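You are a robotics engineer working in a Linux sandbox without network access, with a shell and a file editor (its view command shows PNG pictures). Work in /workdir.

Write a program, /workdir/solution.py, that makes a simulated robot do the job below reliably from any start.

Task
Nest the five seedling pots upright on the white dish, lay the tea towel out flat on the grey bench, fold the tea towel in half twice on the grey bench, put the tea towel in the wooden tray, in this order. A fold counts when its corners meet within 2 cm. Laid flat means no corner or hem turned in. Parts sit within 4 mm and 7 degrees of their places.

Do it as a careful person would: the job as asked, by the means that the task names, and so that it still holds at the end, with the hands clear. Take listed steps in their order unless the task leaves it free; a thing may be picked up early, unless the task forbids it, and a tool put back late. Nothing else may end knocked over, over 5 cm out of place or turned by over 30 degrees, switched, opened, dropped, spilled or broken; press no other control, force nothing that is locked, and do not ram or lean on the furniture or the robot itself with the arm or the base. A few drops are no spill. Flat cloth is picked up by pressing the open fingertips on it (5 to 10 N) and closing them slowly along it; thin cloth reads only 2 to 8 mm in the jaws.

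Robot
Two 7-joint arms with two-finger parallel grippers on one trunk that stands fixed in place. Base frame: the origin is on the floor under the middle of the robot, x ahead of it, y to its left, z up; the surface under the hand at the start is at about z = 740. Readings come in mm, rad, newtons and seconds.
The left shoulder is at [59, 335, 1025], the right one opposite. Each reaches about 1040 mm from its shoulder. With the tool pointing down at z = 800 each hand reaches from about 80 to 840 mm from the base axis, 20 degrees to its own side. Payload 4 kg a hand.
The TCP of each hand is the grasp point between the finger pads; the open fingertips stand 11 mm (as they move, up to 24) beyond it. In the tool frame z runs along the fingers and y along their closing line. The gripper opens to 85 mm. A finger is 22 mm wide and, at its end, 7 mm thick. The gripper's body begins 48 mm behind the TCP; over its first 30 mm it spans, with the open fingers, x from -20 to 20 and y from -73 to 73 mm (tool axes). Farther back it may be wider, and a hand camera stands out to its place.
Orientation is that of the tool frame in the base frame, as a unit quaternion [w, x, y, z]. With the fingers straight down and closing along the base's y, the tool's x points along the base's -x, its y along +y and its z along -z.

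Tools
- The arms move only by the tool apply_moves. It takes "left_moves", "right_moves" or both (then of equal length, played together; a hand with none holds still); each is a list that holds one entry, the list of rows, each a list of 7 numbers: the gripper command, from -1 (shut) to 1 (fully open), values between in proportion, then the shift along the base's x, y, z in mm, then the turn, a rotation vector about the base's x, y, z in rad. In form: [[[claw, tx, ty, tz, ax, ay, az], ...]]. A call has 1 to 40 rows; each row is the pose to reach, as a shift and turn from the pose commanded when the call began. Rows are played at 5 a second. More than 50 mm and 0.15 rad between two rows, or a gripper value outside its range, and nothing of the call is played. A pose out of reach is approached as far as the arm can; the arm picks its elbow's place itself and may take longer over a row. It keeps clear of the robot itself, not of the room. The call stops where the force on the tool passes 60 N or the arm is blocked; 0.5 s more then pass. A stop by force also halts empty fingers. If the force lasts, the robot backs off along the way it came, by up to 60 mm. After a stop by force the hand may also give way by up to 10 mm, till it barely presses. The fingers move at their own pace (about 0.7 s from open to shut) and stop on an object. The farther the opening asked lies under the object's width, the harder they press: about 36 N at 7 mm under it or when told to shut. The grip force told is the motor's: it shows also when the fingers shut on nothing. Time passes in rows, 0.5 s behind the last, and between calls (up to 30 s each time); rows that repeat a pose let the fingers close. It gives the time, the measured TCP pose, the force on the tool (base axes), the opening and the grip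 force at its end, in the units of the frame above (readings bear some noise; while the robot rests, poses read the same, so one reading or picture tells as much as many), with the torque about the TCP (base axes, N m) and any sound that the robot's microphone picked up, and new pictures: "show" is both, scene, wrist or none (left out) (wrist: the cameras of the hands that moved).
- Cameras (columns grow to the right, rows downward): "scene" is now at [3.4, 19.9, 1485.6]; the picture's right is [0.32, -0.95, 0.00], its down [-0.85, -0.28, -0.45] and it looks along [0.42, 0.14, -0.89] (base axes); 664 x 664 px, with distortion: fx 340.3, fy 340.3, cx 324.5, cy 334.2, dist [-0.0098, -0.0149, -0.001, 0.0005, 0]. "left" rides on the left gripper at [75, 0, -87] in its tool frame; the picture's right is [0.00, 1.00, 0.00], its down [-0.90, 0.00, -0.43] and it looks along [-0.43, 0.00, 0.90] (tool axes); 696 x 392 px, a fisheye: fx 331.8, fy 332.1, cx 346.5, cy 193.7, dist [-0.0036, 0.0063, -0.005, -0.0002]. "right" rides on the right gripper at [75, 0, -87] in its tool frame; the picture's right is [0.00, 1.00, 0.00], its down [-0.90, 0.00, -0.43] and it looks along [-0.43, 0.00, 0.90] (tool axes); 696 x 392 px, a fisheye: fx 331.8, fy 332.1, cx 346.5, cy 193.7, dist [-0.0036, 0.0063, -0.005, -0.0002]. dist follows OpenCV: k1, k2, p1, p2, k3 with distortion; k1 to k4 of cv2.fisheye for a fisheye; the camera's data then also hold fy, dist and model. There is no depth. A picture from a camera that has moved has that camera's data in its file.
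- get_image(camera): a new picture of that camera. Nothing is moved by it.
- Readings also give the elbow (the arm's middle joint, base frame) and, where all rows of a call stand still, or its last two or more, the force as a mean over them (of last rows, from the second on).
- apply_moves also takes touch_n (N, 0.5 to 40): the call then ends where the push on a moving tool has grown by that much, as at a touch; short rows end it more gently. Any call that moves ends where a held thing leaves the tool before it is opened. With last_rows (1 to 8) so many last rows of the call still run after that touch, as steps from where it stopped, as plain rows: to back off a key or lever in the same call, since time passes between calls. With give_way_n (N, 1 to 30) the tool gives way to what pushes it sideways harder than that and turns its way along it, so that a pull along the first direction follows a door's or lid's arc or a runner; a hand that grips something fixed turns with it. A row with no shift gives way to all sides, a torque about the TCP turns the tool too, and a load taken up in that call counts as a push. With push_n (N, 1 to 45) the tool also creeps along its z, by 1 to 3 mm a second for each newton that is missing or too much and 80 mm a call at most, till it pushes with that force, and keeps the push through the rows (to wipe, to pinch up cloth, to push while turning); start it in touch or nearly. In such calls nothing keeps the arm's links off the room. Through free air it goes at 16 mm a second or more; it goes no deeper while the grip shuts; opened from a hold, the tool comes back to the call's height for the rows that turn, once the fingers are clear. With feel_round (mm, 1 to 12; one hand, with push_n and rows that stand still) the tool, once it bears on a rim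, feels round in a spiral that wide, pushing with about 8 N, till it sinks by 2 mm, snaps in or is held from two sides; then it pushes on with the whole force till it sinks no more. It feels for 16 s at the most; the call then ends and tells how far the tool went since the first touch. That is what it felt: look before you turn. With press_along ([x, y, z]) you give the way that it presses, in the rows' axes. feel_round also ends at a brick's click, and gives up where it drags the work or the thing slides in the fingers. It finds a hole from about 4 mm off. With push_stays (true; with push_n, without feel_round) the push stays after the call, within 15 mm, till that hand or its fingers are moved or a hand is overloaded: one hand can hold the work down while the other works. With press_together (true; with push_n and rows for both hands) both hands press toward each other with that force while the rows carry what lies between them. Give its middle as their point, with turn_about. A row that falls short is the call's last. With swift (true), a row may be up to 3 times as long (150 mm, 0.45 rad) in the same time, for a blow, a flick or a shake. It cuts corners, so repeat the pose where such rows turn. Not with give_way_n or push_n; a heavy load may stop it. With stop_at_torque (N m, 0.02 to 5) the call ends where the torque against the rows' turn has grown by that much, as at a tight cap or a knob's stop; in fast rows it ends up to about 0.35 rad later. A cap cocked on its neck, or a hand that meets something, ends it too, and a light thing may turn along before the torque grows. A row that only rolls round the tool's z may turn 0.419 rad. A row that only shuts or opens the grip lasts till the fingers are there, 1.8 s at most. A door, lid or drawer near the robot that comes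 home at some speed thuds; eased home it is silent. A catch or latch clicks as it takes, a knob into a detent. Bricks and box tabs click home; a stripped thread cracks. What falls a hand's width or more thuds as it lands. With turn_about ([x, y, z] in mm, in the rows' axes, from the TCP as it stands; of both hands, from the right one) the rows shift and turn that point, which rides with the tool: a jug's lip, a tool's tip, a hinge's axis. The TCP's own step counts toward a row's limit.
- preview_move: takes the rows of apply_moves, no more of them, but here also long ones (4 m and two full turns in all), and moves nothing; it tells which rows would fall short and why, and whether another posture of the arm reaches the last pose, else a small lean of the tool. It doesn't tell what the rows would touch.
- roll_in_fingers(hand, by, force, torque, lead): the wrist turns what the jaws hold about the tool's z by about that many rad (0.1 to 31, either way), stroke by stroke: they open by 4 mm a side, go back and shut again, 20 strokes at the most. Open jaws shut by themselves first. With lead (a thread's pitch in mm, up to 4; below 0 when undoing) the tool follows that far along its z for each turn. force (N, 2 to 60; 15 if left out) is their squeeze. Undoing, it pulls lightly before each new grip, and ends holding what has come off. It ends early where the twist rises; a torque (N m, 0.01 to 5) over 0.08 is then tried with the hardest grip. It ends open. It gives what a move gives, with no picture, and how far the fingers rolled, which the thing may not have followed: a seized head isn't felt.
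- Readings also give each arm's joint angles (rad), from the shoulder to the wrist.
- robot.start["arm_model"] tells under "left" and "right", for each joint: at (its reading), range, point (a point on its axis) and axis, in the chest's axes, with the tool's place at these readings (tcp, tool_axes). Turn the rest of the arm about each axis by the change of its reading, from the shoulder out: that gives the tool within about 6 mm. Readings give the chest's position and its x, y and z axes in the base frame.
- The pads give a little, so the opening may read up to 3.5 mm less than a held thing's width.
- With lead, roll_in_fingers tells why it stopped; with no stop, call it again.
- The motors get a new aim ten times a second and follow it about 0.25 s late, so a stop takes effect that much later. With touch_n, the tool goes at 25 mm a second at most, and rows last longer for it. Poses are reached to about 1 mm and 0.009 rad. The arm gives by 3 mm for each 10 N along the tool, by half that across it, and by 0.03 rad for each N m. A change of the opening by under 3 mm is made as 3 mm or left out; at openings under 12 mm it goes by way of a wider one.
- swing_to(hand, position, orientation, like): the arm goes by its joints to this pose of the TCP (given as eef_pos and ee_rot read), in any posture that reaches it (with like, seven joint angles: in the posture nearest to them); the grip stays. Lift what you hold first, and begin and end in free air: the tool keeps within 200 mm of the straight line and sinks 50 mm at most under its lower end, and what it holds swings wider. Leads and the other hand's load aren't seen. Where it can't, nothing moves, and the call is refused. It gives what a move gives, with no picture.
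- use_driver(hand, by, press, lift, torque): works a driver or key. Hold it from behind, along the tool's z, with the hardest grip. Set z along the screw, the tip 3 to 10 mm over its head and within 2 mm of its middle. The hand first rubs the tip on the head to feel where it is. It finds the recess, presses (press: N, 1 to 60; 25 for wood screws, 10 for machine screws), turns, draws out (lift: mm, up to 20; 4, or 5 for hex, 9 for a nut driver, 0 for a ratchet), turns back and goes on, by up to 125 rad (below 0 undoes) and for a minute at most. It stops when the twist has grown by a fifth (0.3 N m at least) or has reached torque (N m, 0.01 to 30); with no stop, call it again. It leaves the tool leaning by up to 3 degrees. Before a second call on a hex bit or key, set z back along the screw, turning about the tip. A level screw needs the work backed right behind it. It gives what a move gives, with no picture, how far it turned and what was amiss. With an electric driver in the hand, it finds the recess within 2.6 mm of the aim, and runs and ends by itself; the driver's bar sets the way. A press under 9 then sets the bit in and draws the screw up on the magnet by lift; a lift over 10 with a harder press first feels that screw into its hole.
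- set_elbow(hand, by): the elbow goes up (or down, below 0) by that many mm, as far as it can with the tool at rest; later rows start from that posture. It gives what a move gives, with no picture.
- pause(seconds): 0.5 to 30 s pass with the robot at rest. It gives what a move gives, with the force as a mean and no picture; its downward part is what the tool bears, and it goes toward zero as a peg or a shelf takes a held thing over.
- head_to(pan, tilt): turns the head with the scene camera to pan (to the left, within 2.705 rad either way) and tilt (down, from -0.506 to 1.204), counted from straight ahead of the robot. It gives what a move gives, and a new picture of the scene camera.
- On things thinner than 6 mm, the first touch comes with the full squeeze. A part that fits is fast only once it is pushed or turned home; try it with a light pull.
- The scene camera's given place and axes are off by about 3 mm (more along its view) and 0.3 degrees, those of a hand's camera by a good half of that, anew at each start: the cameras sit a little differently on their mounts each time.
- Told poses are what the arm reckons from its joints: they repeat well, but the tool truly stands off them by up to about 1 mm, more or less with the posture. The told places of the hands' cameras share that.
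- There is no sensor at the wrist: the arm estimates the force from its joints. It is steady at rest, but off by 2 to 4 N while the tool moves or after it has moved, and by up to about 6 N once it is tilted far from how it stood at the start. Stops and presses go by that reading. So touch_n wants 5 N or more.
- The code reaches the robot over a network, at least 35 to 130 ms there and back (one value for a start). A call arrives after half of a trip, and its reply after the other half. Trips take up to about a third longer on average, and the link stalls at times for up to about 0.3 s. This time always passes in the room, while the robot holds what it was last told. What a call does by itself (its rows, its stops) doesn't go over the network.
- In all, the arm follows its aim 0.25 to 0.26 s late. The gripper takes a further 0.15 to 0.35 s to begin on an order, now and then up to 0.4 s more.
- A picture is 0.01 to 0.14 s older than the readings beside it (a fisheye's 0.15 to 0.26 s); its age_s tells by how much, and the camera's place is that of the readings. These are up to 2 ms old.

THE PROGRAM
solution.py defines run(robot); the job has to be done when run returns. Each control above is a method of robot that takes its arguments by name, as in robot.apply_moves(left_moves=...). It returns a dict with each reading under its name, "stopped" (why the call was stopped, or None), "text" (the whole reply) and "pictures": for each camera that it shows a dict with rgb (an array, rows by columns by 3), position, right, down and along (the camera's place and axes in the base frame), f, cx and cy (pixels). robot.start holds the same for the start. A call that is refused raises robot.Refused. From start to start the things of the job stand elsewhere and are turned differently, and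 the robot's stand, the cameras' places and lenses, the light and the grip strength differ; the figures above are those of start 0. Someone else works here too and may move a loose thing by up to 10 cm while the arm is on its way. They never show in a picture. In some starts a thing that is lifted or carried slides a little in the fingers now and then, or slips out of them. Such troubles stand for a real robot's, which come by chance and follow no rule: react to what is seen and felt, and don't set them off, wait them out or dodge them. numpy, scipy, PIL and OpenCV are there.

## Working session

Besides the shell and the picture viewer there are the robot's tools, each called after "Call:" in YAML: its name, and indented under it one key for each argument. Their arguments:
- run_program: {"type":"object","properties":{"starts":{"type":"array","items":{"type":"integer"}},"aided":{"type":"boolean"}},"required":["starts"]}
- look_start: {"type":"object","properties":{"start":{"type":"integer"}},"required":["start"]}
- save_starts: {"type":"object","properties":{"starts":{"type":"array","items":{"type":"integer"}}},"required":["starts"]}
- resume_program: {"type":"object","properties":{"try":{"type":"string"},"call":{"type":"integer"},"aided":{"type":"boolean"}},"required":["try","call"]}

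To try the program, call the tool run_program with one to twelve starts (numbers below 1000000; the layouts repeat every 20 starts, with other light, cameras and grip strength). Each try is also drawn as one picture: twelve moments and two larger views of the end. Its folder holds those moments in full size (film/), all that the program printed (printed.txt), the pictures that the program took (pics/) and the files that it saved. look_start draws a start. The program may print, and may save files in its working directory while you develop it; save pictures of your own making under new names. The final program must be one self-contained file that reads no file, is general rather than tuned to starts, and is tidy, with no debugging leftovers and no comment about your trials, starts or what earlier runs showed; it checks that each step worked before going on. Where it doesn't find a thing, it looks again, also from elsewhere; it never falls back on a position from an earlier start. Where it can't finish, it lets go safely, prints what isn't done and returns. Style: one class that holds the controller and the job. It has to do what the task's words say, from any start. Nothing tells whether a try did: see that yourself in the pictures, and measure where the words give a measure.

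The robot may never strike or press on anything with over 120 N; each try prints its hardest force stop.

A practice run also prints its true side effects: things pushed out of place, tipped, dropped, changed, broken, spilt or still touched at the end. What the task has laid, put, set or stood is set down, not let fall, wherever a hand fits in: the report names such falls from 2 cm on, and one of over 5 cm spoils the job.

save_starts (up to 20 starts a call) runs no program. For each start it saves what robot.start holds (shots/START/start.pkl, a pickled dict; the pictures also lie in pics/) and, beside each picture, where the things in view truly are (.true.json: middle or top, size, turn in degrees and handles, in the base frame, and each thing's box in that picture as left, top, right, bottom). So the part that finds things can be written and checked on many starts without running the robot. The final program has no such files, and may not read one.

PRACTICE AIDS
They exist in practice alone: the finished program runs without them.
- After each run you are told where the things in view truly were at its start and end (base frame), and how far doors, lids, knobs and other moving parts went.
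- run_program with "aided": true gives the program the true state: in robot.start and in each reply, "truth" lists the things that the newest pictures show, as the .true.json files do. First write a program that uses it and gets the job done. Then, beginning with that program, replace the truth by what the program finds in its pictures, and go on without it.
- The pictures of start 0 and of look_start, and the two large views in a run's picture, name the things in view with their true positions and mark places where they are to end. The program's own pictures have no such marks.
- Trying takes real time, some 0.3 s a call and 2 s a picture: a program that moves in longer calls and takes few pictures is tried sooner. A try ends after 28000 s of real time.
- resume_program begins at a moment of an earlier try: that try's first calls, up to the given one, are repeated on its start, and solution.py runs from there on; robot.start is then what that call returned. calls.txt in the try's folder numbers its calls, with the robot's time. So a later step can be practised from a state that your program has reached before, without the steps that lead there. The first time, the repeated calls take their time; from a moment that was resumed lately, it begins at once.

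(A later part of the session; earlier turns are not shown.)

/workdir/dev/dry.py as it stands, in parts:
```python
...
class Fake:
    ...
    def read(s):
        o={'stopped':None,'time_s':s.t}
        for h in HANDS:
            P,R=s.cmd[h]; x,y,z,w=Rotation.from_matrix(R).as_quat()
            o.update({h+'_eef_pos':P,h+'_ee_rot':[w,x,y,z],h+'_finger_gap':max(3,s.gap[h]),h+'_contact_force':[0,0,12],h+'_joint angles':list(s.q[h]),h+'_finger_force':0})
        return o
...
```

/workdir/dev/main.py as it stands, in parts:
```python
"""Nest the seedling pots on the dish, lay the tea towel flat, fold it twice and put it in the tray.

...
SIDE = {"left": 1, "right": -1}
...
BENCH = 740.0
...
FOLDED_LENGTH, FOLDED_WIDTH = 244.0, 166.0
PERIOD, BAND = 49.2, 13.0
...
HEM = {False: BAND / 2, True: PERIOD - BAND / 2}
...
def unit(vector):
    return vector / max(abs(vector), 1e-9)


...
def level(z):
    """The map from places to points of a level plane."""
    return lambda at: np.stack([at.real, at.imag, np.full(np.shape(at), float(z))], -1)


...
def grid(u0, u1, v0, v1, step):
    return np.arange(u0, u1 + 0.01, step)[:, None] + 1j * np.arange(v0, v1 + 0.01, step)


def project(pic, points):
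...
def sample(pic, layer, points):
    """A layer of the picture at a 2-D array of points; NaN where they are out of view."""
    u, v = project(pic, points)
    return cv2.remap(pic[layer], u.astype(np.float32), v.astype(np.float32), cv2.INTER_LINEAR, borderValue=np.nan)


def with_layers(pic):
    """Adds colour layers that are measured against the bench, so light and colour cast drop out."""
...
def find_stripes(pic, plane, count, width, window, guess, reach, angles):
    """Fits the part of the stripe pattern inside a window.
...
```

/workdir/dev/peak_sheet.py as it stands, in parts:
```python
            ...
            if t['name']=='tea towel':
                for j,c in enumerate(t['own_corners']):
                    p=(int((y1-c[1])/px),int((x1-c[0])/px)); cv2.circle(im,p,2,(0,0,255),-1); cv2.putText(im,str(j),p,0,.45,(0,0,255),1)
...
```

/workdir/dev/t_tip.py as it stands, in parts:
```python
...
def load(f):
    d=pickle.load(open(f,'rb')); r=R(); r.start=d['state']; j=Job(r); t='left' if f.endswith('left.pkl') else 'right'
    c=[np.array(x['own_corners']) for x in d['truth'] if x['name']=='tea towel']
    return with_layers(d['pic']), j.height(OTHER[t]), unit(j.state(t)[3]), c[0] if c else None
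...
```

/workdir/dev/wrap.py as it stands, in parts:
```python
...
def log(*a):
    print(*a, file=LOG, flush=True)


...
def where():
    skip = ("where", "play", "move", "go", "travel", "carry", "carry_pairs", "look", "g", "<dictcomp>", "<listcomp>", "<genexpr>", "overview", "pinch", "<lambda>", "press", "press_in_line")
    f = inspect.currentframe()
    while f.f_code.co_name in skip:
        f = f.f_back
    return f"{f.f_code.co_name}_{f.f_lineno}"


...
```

View /tmp/a.png

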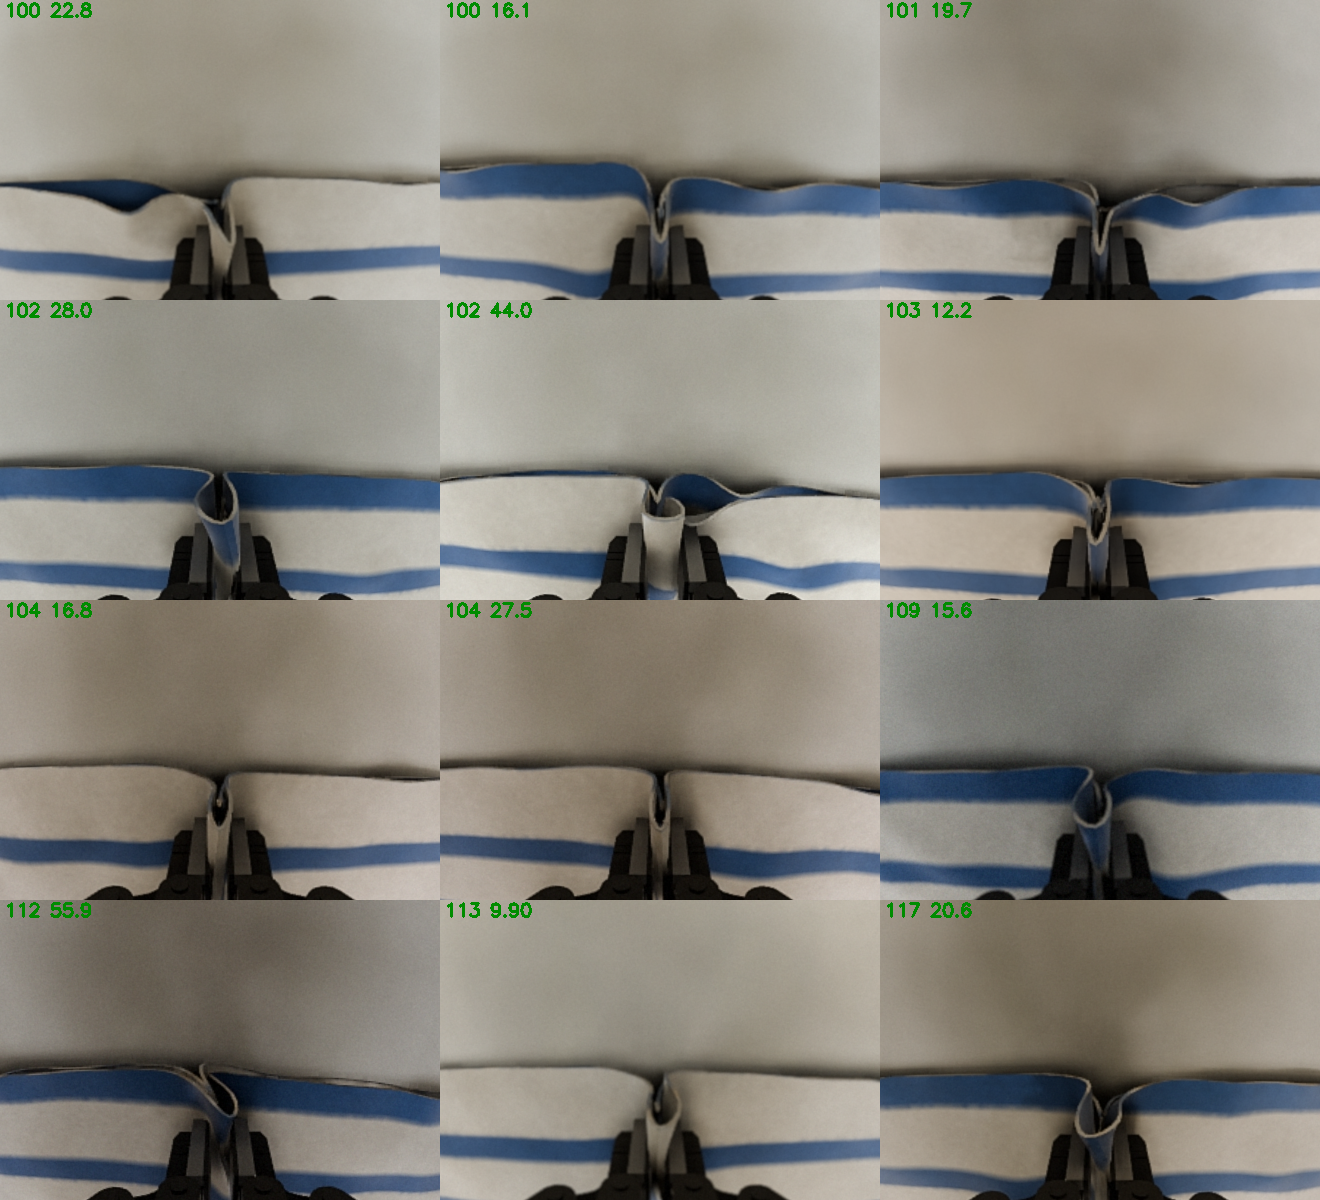

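```bash
cd /workdir; python - <<'E'
import sys,glob,pickle,re; sys.path.insert(0,'dev')
import numpy as np, cv2
from main import *
ims=[]
for f in sorted(glob.glob('runs/025_start*/s*closeup*.pkl')):
    D=pickle.load(open(f,'rb')); pic=dict(D['pic']); pic['c']=pic['rgb'].astype(np.float32)
    t=[t for t in D['truth'] if t['name']=='tea towel'][0]
    c=np.array(t['own_corners'],float); z=c[:,0]+1j*c[:,1]
    u,v=project(pic,c); S=1.5; R=90
    u0,v0=int(u.mean()),int(v.mean())
    im=np.pad(pic['rgb'],((R,R),(R,R),(0,0)))[v0:v0+2*R,u0:u0+2*R,::-1]
    im=cv2.resize(im,None,fx=S,fy=S,interpolation=cv2.INTER_CUBIC)
    for k in range(4): cv2.circle(im,(int((u[k]-u0+R+.5)*S),int((v[k]-v0+R+.5)*S)),2,(0,0,255),-1)
    cv2.putText(im,f.split('/')[1][-3:]+' '+f.split('_')[-1][0]+' %.0f'%abs(z[:,None]-z).max(),(4,16),0,.6,(0,140,0),2)
    ims.append(im)
while len(ims)%5: ims.append(ims[0]*0)
cv2.imwrite('/tmp/a.png',np.vstack([np.hstack(ims[i:i+5]) for i in range(0,len(ims),5)]))
E
```

```text
(no output)
```

View /tmp/a.png

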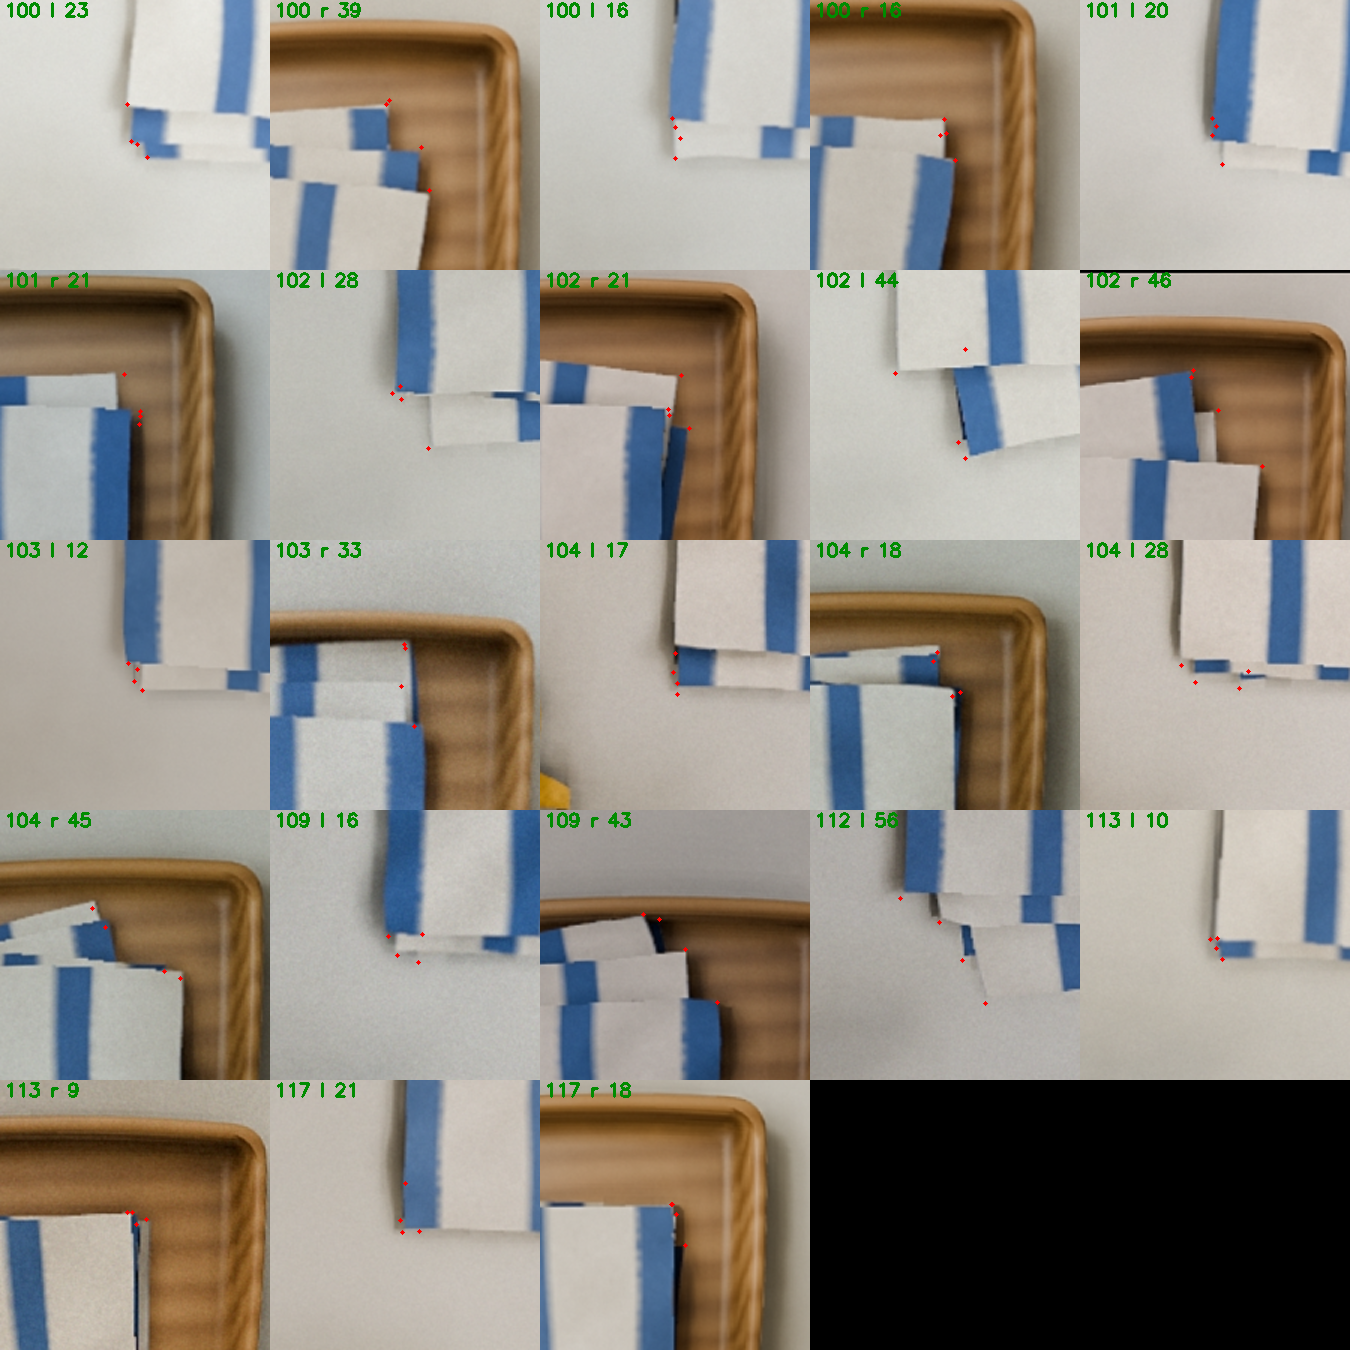

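```bash
cd /workdir; cat > dev/qset.py <<'E'
"""labelled survey_quarter pictures"""
import sys,re,glob,pickle; sys.path.insert(0,'dev')
import numpy as np
from main import *
def load(pats=('runs/02[0-9]_start*','runs/03[0-9]_start*')):
    S=[]
    for d in sorted(sum(map(glob.glob,pats),[])):
        try: L=open(d+'/log.txt').read().splitlines()
        except OSError: continue
        for i,l in enumerate(L):
            if l.startswith('RES1'):
                white='True' in l.split()[1]
                m=next(re.match(r'\s+s\d+_\w+ (\[\[.*\]\]) open',x) for x in L[i::-1] if re.match(r'\s+s\d+_\w+ (\[\[.*\]\]) open',x))
                c=np.array(eval(m[1]))
                top,bottom=(sorted(k,key=lambda j:c[j,1]) for k in (([1,2],[0,3]) if white else ([0,3],[1,2])))
                order=[top[1],bottom[1],bottom[0],top[0]]
            m=re.match(r'\s+(s\d+_survey_quarter_\d+_(left|right))',l)
            if m:
                D=pickle.load(open(f'{d}/{m[1]}.pkl','rb'))
                T={t['name']:t for t in D['truth']}
                if 'tea towel' not in T: continue
                c=np.array(T['tea towel']['own_corners'],float)[order]
                z=c[:,0]+1j*c[:,1]
                if abs(z[:,None]-z).max()>70: continue
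                hand=m[2]; st=D['state']
                w,x,y,zz=st[hand+'_ee_rot']; R=Rotation.from_quat([x,y,zz,w]); tip=np.array(st[hand+'_eef_pos'])+24*R.apply([0,0,1])
                cam=R.apply([1,0,0]); side=-unit(complex(*cam[:2])); axis=side/(1j*SIDE[hand])
                middle=complex(*tip[:2])-30*axis+5*side
                S.append(dict(name=d[5:8]+' '+d.split('start')[1]+' '+m[1][1:4]+hand[0],pic=D['pic'],white=white,c=c,hand=hand,axis=axis,middle=middle,z=BENCH+(11 if hand=='left' else 17),spread=abs(z[:,None]-z).max(),
                   spread3=np.linalg.norm(c[:,None]-c,axis=2).max()))
    return S
if __name__=='__main__':
    S=load()
    for s in S:
        pic=s['pic']=with_layers(s['pic']); white=s['white']; axis=s['axis']
        window=(-30,225,-20,FOLDED_WIDTH+20)
        guess=s['middle']+axis*(FOLDED_LENGTH/2-HEM[white]-97.5)
        s['fit']=find_stripes(pic,level(s['z']),5,FOLDED_WIDTH,window,guess,45,np.angle(-axis)+np.arange(-4,5)*0.05)
        for k in ('colour','yellow','red','light'): pic.pop(k)
    pickle.dump(S,open('/tmp/qset.pkl','wb')); print(len(S))
E
python dev/qset.py; cat > dev/qview.py <<'E'
import sys,pickle; sys.path.insert(0,'dev')
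import numpy as np, cv2
from main import *
S=pickle.load(open('/tmp/qset.pkl','rb'))
sel=[s for s in S if eval(sys.argv[1])]
ims=[]
for s in sel:
    pic=dict(s['pic']); pic['c']=pic['rgb'].astype(np.float32); end,back,q=s['fit']
    cells=grid(-65,255,-45,195,1.25)
    im=np.clip(np.nan_to_num(sample(pic,'c',level(s['z'])(end+back*cells))),0,255).astype(np.uint8)[:,:,::-1].copy()
    for k,c in enumerate(s['c']):
        p=(complex(*c[:2])-end)/back; cv2.circle(im,(int((p.imag+45)/1.25),int((p.real+65)/1.25)),1,[(0,0,255),(0,200,0),(0,200,255),(255,0,255)][k],-1)
    cv2.putText(im,s['name']+' %.0f'%s['spread'],(4,250),0,.45,(0,120,0),2); ims.append(im)
while len(ims)%8: ims.append(ims[0]*0)
cv2.imwrite('/tmp/a.png',np.vstack([np.hstack(ims[i:i+8]) for i in range(0,len(ims),8)])); print(len(sel))
E
python dev/qview.py "s['name'][:3] in ('023','025')"
```

```text
119
67
```

View /tmp/a.png

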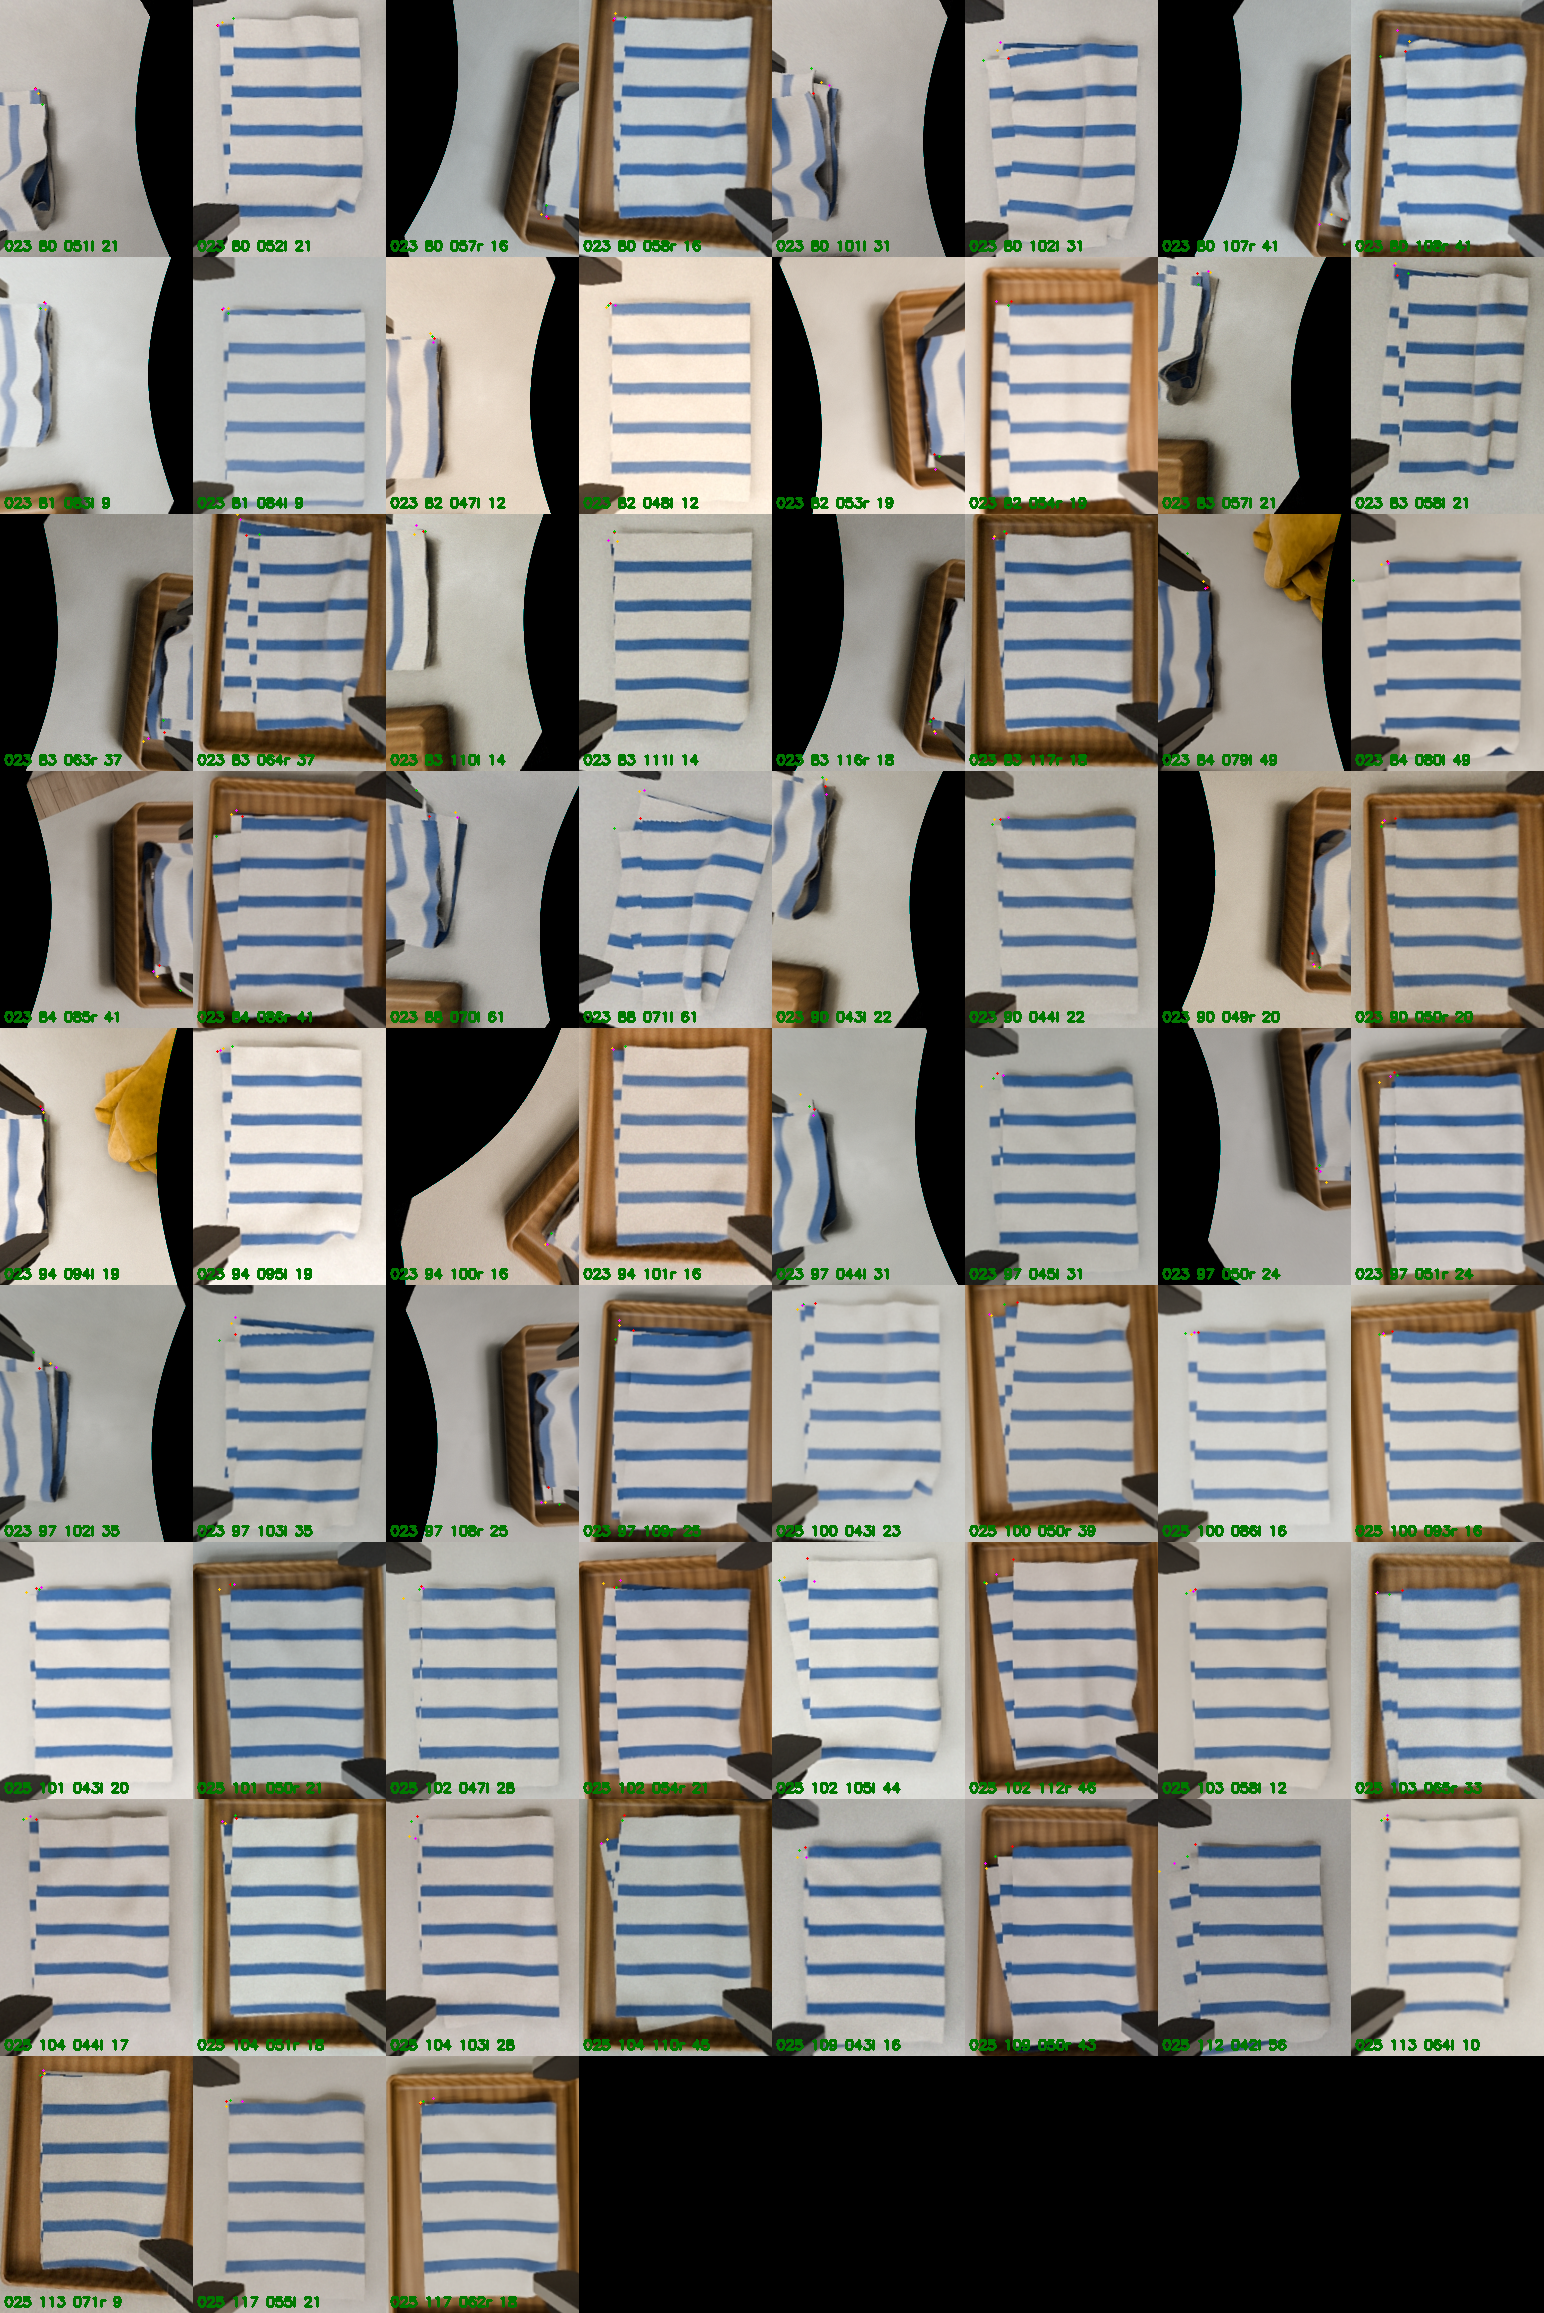

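```bash
cd /workdir; cat > dev/qset.py <<'E'
"""labelled survey_quarter pictures"""
import sys,re,glob,pickle; sys.path.insert(0,'dev')
import numpy as np
from main import *
def load(pats=('runs/02[0-5]_start*',)):
    S=[]
    for d in sorted(sum(map(glob.glob,pats),[])):
        try: L=open(d+'/log.txt').read().splitlines()
        except OSError: continue
        for i,l in enumerate(L):
            if l.startswith('RES1'):
                white='True' in l.split()[1]
                m=next(re.match(r'\s+s\d+_\w+ (\[\[.*\]\]) open',x) for x in L[i::-1] if re.match(r'\s+s\d+_\w+ (\[\[.*\]\]) open',x))
                c=np.array(eval(m[1]))
                top,bottom=(sorted(k,key=lambda j:c[j,1]) for k in (([1,2],[0,3]) if white else ([0,3],[1,2])))
                order=[top[1],bottom[1],bottom[0],top[0]]
            m=re.match(r'\s+(s\d+_survey_quarter_\d+_(left|right))',l)
            if m:
                D=pickle.load(open(f'{d}/{m[1]}.pkl','rb'))
                T={t['name']:t for t in D['truth']}
                if 'tea towel' not in T or D['pic']['position'][2]<1030: continue
                c=np.array(T['tea towel']['own_corners'],float)[order]
                if c[0,2]<c[3,2]: c=c[::-1]
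                z=c[:,0]+1j*c[:,1]
                if abs(z[:,None]-z).max()>70: continue
                hand=m[2]; st=D['state']
                w,x,y,zz=st[hand+'_ee_rot']; R=Rotation.from_quat([x,y,zz,w]); tip=np.array(st[hand+'_eef_pos'])+24*R.apply([0,0,1])
                cam=R.apply([1,0,0]); side=-unit(complex(*cam[:2])); axis=side/(1j*SIDE[hand])
                middle=complex(*tip[:2])-30*axis+5*side
                S.append(dict(name=d[5:8]+' '+d.split('start')[1]+' '+m[1][1:4]+hand[0],pic=D['pic'],white=white,c=c,hand=hand,axis=axis,middle=middle,z=BENCH+(11 if hand=='left' else 17),spread=abs(z[:,None]-z).max(),
                   spread3=np.linalg.norm(c[:,None]-c,axis=2).max()))
    return S
if __name__=='__main__':
    S=load()
    for s in S:
        pic=s['pic']=with_layers(s['pic']); white=s['white']; axis=s['axis']
        window=(-30,225,-20,FOLDED_WIDTH+20)
        guess=s['middle']+axis*(FOLDED_LENGTH/2-HEM[white]-97.5)
        s['fit']=find_stripes(pic,level(s['z']),5,FOLDED_WIDTH,window,guess,45,np.angle(-axis)+np.arange(-4,5)*0.05)
        for k in ('colour',): pic.pop(k)
    pickle.dump(S,open('/tmp/qset.pkl','wb')); print(len(S))
E
python dev/qset.py; cat > dev/qfeat.py <<'E'
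import sys,pickle; sys.path.insert(0,'dev')
import numpy as np, cv2
from main import *
S=pickle.load(open('/tmp/qset.pkl','rb'))
def feats(s):
    pic=s['pic']; end,back,q=s['fit']; white=s['white']
    cells=grid(-75,235,-50,200,1.0)
    blue=sample(pic,'blue',level(s['z'])(end+back*cells))>0.5
    U,V=cells.real[:,0],cells.imag[0]
    ends=[]
    for k in range(5):
        row=blue[abs(U-k*PERIOD)<=4].mean(0)>0.4
        lab,_=ndimage.label(row); own=V[lab==np.bincount(lab[row],minlength=1).argmax()]
        ends.append((own.min()-.5,own.max()+.5))
    ends=np.array(ends)
    ob=ndimage.binary_opening(blue,np.ones((5,1)))
    reach=np.where(ob,V-0.5,99).min(1)
    far=reach[(U>-HEM[white]-10)&(U<-HEM[white]+70)].min(); near=reach[(U>-HEM[white]+150)].min()
    return ends,far,near
if __name__=='__main__':
  for s in sorted(S,key=lambda s:(s['hand'],s['spread'])):
    ends,far,near=feats(s); end,back,q=s['fit']
    c=s['c']; z=(c[:,0]+1j*c[:,1]); o=(z-z[0])/-back
    t=(z[0]-end)/back+HEM[s['white']]
    print('%-14s%s %2.0f %2.0f'%(s['name'],'BW'[s['white']],s['spread'],s['spread3']),' '.join('%3.0f%+3.0fj'%(x.real,x.imag) for x in o[1:]),'| top %3.0f%+3.0fj q%.2f'%(t.real,t.imag-ends[0,0],q),'w',(ends[:,1]-ends[:,0]).astype(int),'o',(ends[:,0]-ends[0,0]).astype(int),'fr %3.0f %3.0f'%(ends[0,0]-far,ends[3,0]-near))
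E
python dev/qfeat.py
```

```text
67
023 81 084l   B  9 11  -5 -8j   1 -8j   2 -1j | top   8-49j q0.88 w [101 169 171 171 169] o [  0 -41 -43 -44 -42] fr  47  -1
025 113 064l  W 10 12  -2 +8j   1 +4j   4 +0j | top   3 -3j q0.87 w [161 162 159 144 122] o [ 0 -1 -1 -2 18] fr   6  -1
023 82 048l   B 12 12  -3 +3j  -5 +6j  -2 -6j | top  -0 -2j q1.00 w [171 171 170 171 172] o [0 0 1 1 0] fr   4   1
025 103 058l  B 12 15  -5+11j  -1 +7j  -2 +3j | top   1 -0j q0.99 w [163 164 164 168 168] o [ 0 -2 -2 -2 -2] fr   8   1
021 52 063l   B 13 13   8 -7j   0-13j   4 -3j | top -28-12j q0.96 w [165 167 168 169 144] o [ 0 -2 -2 -1 22] fr   8   0
022 79 051l   B 13 14  -9+10j  -6 +9j  -4 -2j | top  -0 -2j q0.99 w [164 172 170 169 169] o [ 0 -8 -6 -4 -3] fr   9   2
022 62 057l   B 14 16  -6+11j  -4 +6j  -2 -2j | top   2 +0j q0.97 w [165 165 166 169 172] o [ 0  1  0 -1 -1] fr   8   3
023 83 111l   B 14 18   2 +0j -11 -3j  -9 +8j | top -35 +1j q0.97 w [171 170 166 165 156] o [0 1 1 2 2] fr   3   3
021 49 052l   B 15 17  -6 +6j  -3 +4j  -4 -9j | top   1 -1j q0.98 w [168 168 167 168 170] o [0 1 3 4 3] fr   4   5
022 62 124l   B 16 19  11 -9j  11-11j   9 -4j | top -23 -7j q0.94 w [170 168 168 167 155] o [ 0  1  0  0 13] fr   6   0
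025 109 043l  B 16 16  -3 +8j -12+10j -13 -1j | top   2 -2j q0.99 w [166 165 170 173 173] o [ 0  1  0 -2 -2] fr   5   0
025 100 086l  B 16 17  -1+16j  -2 +8j   0 +4j | top   1 +1j q0.96 w [ 85 160 162 165 167] o [ 0  0 -2 -4 -5] fr  12   1
025 104 044l  W 17 21   0+17j   0+13j   3 +8j | top   3 -3j q0.94 w [162 165 166 166 147] o [ 0 -3 -4 -5 17] fr  12   5
022 60 051l   B 18 18  -4 +5j  -0 +3j   4-11j | top  -0 -1j q0.99 w [168 165 166 170 169] o [ 0  1  0 -1  0] fr   4   0
022 75 045l   B 18 19 -15+10j  -4 +8j  -3 -1j | top  -1 -1j q0.99 w [166 176 176 174 172] o [  0 -10  -8  -6  -4] fr  10   0
022 68 118l   B 18 20  10-16j   6 -5j   6 -1j | top -23-16j q0.88 w [ 82 157 155 160 121] o [ 0 -1 -1 -5 15] fr  12  -1
023 94 095l   B 19 21   6-18j   5 -7j   2 -3j | top -29-18j q0.90 w [161 162 165 164 108] o [ 0 -1 -3 -3 11] fr  12   0
025 101 043l  B 20 20  -2 -4j  -5+12j   1 -7j | top  -0 -0j q0.98 w [167 166 167 169 172] o [ 0 -1 -1 -2 -2] fr   9   3
025 117 055l  B 21 21   1 -5j  -6 -0j   0-20j | top  -1 -3j q1.00 w [168 167 167 170 172] o [ 0  0  0 -1 -3] fr   0   3
023 80 052l   B 21 21   8-19j   4 -6j  -0 -1j | top -27-20j q0.90 w [158 161 165 166 121] o [ 0 -2 -4 -6  6] fr  17   4
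023 83 058l   B 21 22   3 -1j -10-18j -13 -4j | top -48-16j q0.85 w [ 87 147  85 144 143] o [  0  -2  -4  -7 -11] fr  27  28
023 90 044l   B 22 24  -6+10j   0 +8j   3-10j | top   2 -1j q0.99 w [167 165 162 167 170] o [ 0 -2  0  1  0] fr   5   3
022 75 129l   B 22 25   9 -4j  19-12j  20 -2j | top -24 -4j q0.92 w [165 163 163 160 122] o [ 0  1  0 -1 19] fr   6   7
025 100 043l  W 23 24  -1+15j  -8+22j  -3+16j | top   1 +1j q0.90 w [ 87 157 161 164 115] o [ 0 -2 -5 -8  4] fr  18   4
022 64 052l   B 26 26  -3 +6j  -8+17j   1 -7j | top   2 -6j q0.96 w [156 157 155 165 170] o [ 0 -3 -2 -4 -5] fr  14   6
025 104 103l  W 28 28  -6 +7j -24 +9j -27 +2j | top   0 -5j q0.96 w [163 164 169 169 153] o [ 0 -2 -1  1 18] fr   5   0
025 102 047l  B 28 28  -4 +3j -14+23j  -3 -3j | top  -2 -1j q0.97 w [165 167 170 172 174] o [ 0 -1 -2 -3 -4] fr  17   5
022 63 069l   B 30 33 -19-23j   1 -7j  -3 -3j | top -36-11j q0.97 w [163 164 167 171 152] o [ 0 -2 -5 -8 10] fr   8   0
023 97 045l   B 31 31  -6 +5j -16+21j  -2 -7j | top  -1 -6j q0.96 w [162 167 165 177 173] o [  0   0   0 -11  -4] fr  16   0
023 80 102l   B 31 32  -3+31j  10+14j  20+11j | top  15-21j q0.80 w [140 144 180 106 165] o [  0  -6 -43 -38 -32] fr  46   0
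021 53 075l   B 32 32  30+11j  23 +2j  18+14j | top  -6 +8j q0.96 w [170 171 170 171 148] o [ 0  0  0  2 25] fr   4   0
022 69 070l   B 35 35   9 -8j -25-15j -25 -5j | top -26-11j q0.94 w [162 167 166 164 152] o [ 0  0  1  2 18] fr   3   0
023 97 103l   B 35 35  -7+20j  14 +5j  22 -1j | top   4 -6j q0.87 w [167 179 173 168 159] o [  0 -18 -17 -17 -11] fr  18   2
021 50 091l   B 36 36  -3 -2j  -0 +8j -15-25j | top   6 +1j q0.99 w [169 165 168 170 172] o [0 5 4 3 0] fr   2   3
022 72 045l   B 39 42  -3 +9j -23+32j  -3 -1j | top   3 +4j q0.94 w [155 155 154 165 170] o [ 0  2  3  0 -2] fr  20   2
022 71 107l   B 40 40   8-23j   9-38j  -9 -2j | top -25-27j q0.91 w [167 167 167 167 136] o [ 0 -2 -3 -5 29] fr  17   0
025 102 105l  W 44 45 -26+35j -24+29j -28 -9j | top  -1 -1j q0.87 w [161 161 159 162 138] o [ 0  1  1  2 16] fr  34   9
023 84 080l   B 49 49 -24+42j  -4 +7j  -3 -2j | top   1 -1j q0.94 w [165 171 172 176 170] o [  0  -6  -7 -11  -7] fr  32   7
025 112 042l  B 56 57 -15+10j -34+44j -24+26j | top  -2 -3j q0.91 w [153 163 162 164 161] o [  0 -10  -6  -3   3] fr  35  14
023 88 071l   B 61 61 -13+33j  34 +2j  35 -5j | top   0 +9j q0.81 w [169 175 169 157  89] o [  0 -16 -23 -33 -29] fr  16   0
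025 113 071r  W  9 12   2 +0j   4 -5j   8 -3j | top   4 -1j q0.85 w [156 156 154 148 111] o [0 0 0 0 1] fr   0   2
023 94 101r   B 16 22   4-15j   2 +1j   0 +0j | top -31-11j q0.91 w [153 154 158 155 131] o [ 0 -2 -5 -5 -7] fr  12   2
023 80 058r   B 16 16   4-16j   8 -3j   3 -2j | top -33-14j q0.89 w [155 154 156 157 134] o [ 0 -4 -5 -6 -6] fr  14   7
025 100 093r  B 16 17  -4+16j  -5+10j  -3+10j | top  -1 +0j q0.97 w [154 156 157 163 165] o [ 0 -2 -3 -4 -4] fr  14   1
025 117 062r  B 18 19   2 -4j   1 +0j   7-17j | top   1 -2j q0.99 w [165 165 167 168 163] o [0 0 0 1 3] fr   0   0
025 104 051r  W 18 24   5 +2j  -6+14j  -4+18j | top   3 +6j q0.94 w [153 159 163 167 143] o [ 0 -2 -2 -3 -2] fr  10   0
023 83 117r   B 18 18   2 +3j  -3+15j  -6+17j | top -34 +3j q0.90 w [157 159 158 157 140] o [ 0 -1 -1  0  1] fr  11   0
023 82 054r   B 19 20  -5 +4j   1+19j   1+19j | top  -2 +3j q0.83 w [152 149 147 141 146] o [0 1 0 1 0] fr  20  24
022 62 068r   B 19 20 -10+16j  -4+11j  -6+11j | top  -2 +4j q0.98 w [158 170 170 169 170] o [  0 -12  -9  -5  -2] fr  12   1
023 90 050r   B 20 21 -10+18j  -4+16j  -2+14j | top   1 -1j q0.95 w [150 164 161 161 163] o [  0 -14 -11  -7  -4] fr  14   1
025 101 050r  B 21 21   0 -2j  -6+14j   0 -5j | top  -5 +0j q0.98 w [165 165 166 165 164] o [ 0 -1 -1  0  1] fr  11   3
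025 102 054r  B 21 21   0 -2j   5+14j  10 -7j | top  -1 -1j q0.87 w [167 164 159 151 152] o [0 0 1 2 3] fr  15  22
022 62 135r   B 22 24  16-15j  16 -7j  15 -6j | top -22 -8j q0.91 w [160 161 164 170 131] o [ 0 -1 -2 -3 -4] fr  13   1
023 97 051r   B 24 25  -4 -4j -13+18j  -5 +4j | top  -3 +1j q0.97 w [157 179 159 177 171] o [  0 -18   2 -16 -10] fr  18   0
021 52 071r   B 24 24  -6 -2j   2-14j -15 +3j | top -35-16j q0.89 w [156 158 162 162 137] o [ 0 -1 -2  0  3] fr  15   0
021 49 060r   B 24 24 -12+21j  -0+18j  -2+16j | top   0 +1j q0.96 w [154 169 162 159 159] o [  0 -18 -15 -10  -4] fr  18   1
023 97 109r   B 25 25 -12+22j   5+18j  11+18j | top  -2 +2j q0.91 w [147 169 168 166 160] o [  0 -22 -23 -23 -19] fr  22   3
021 53 083r   B 25 26  19-16j   0 -2j   3 -4j | top -17-13j q0.91 w [158 159 161 164 145] o [0 0 0 1 1] fr  14   3
021 50 099r   B 26 30 -12+10j   9+22j  14 +6j | top   1 -0j q0.90 w [157 170 164 158 151] o [  0 -15 -13  -9  -4] fr  21  14
025 103 065r  B 33 34  -4+16j  -3+33j  -2+31j | top   3 +2j q0.88 w [145 151 159 154 156] o [  0  -5 -12  -6  -6] fr  30  18
023 83 064r   B 37 37   7 +3j -18-24j -19 -9j | top -51-25j q0.76 w [134 135 133 124 109] o [ 0 -2 -5 -4 -4] fr  39  41
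025 100 050r  W 39 40  -3+16j -17+33j -16+35j | top  -1 +1j q0.83 w [133 147 151 153 141] o [  0  -5  -8 -10 -10] fr  29   5
023 80 108r   B 41 41  -7+31j  12 -5j  26+10j | top   5 +0j q0.84 w [147 170 163 154 153] o [  0 -26 -23 -16  -9] fr  26  15
023 84 086r   B 41 47 -25+33j   3+14j   7 +7j | top  -2 +1j q0.92 w [155 179 161 173 164] o [  0 -26 -28 -23 -14] fr  36   0
025 109 050r  B 43 45 -12+21j -28+33j -22+34j | top   1 +1j q0.94 w [148 163 163 162 160] o [  0 -15 -13  -9  -2] fr  29   2
025 104 110r  W 45 45  -6 +3j -29+21j -35+28j | top  -2 +6j q0.91 w [149 156 165 166 133] o [ 0 -2 -5 -4 -4] fr  17   0
025 102 112r  W 46 46 -28+36j -29+34j -18+22j | top   0 +1j q0.84 w [149 153 153 148 126] o [ 0 -1  0  1  3] fr  33  11
```

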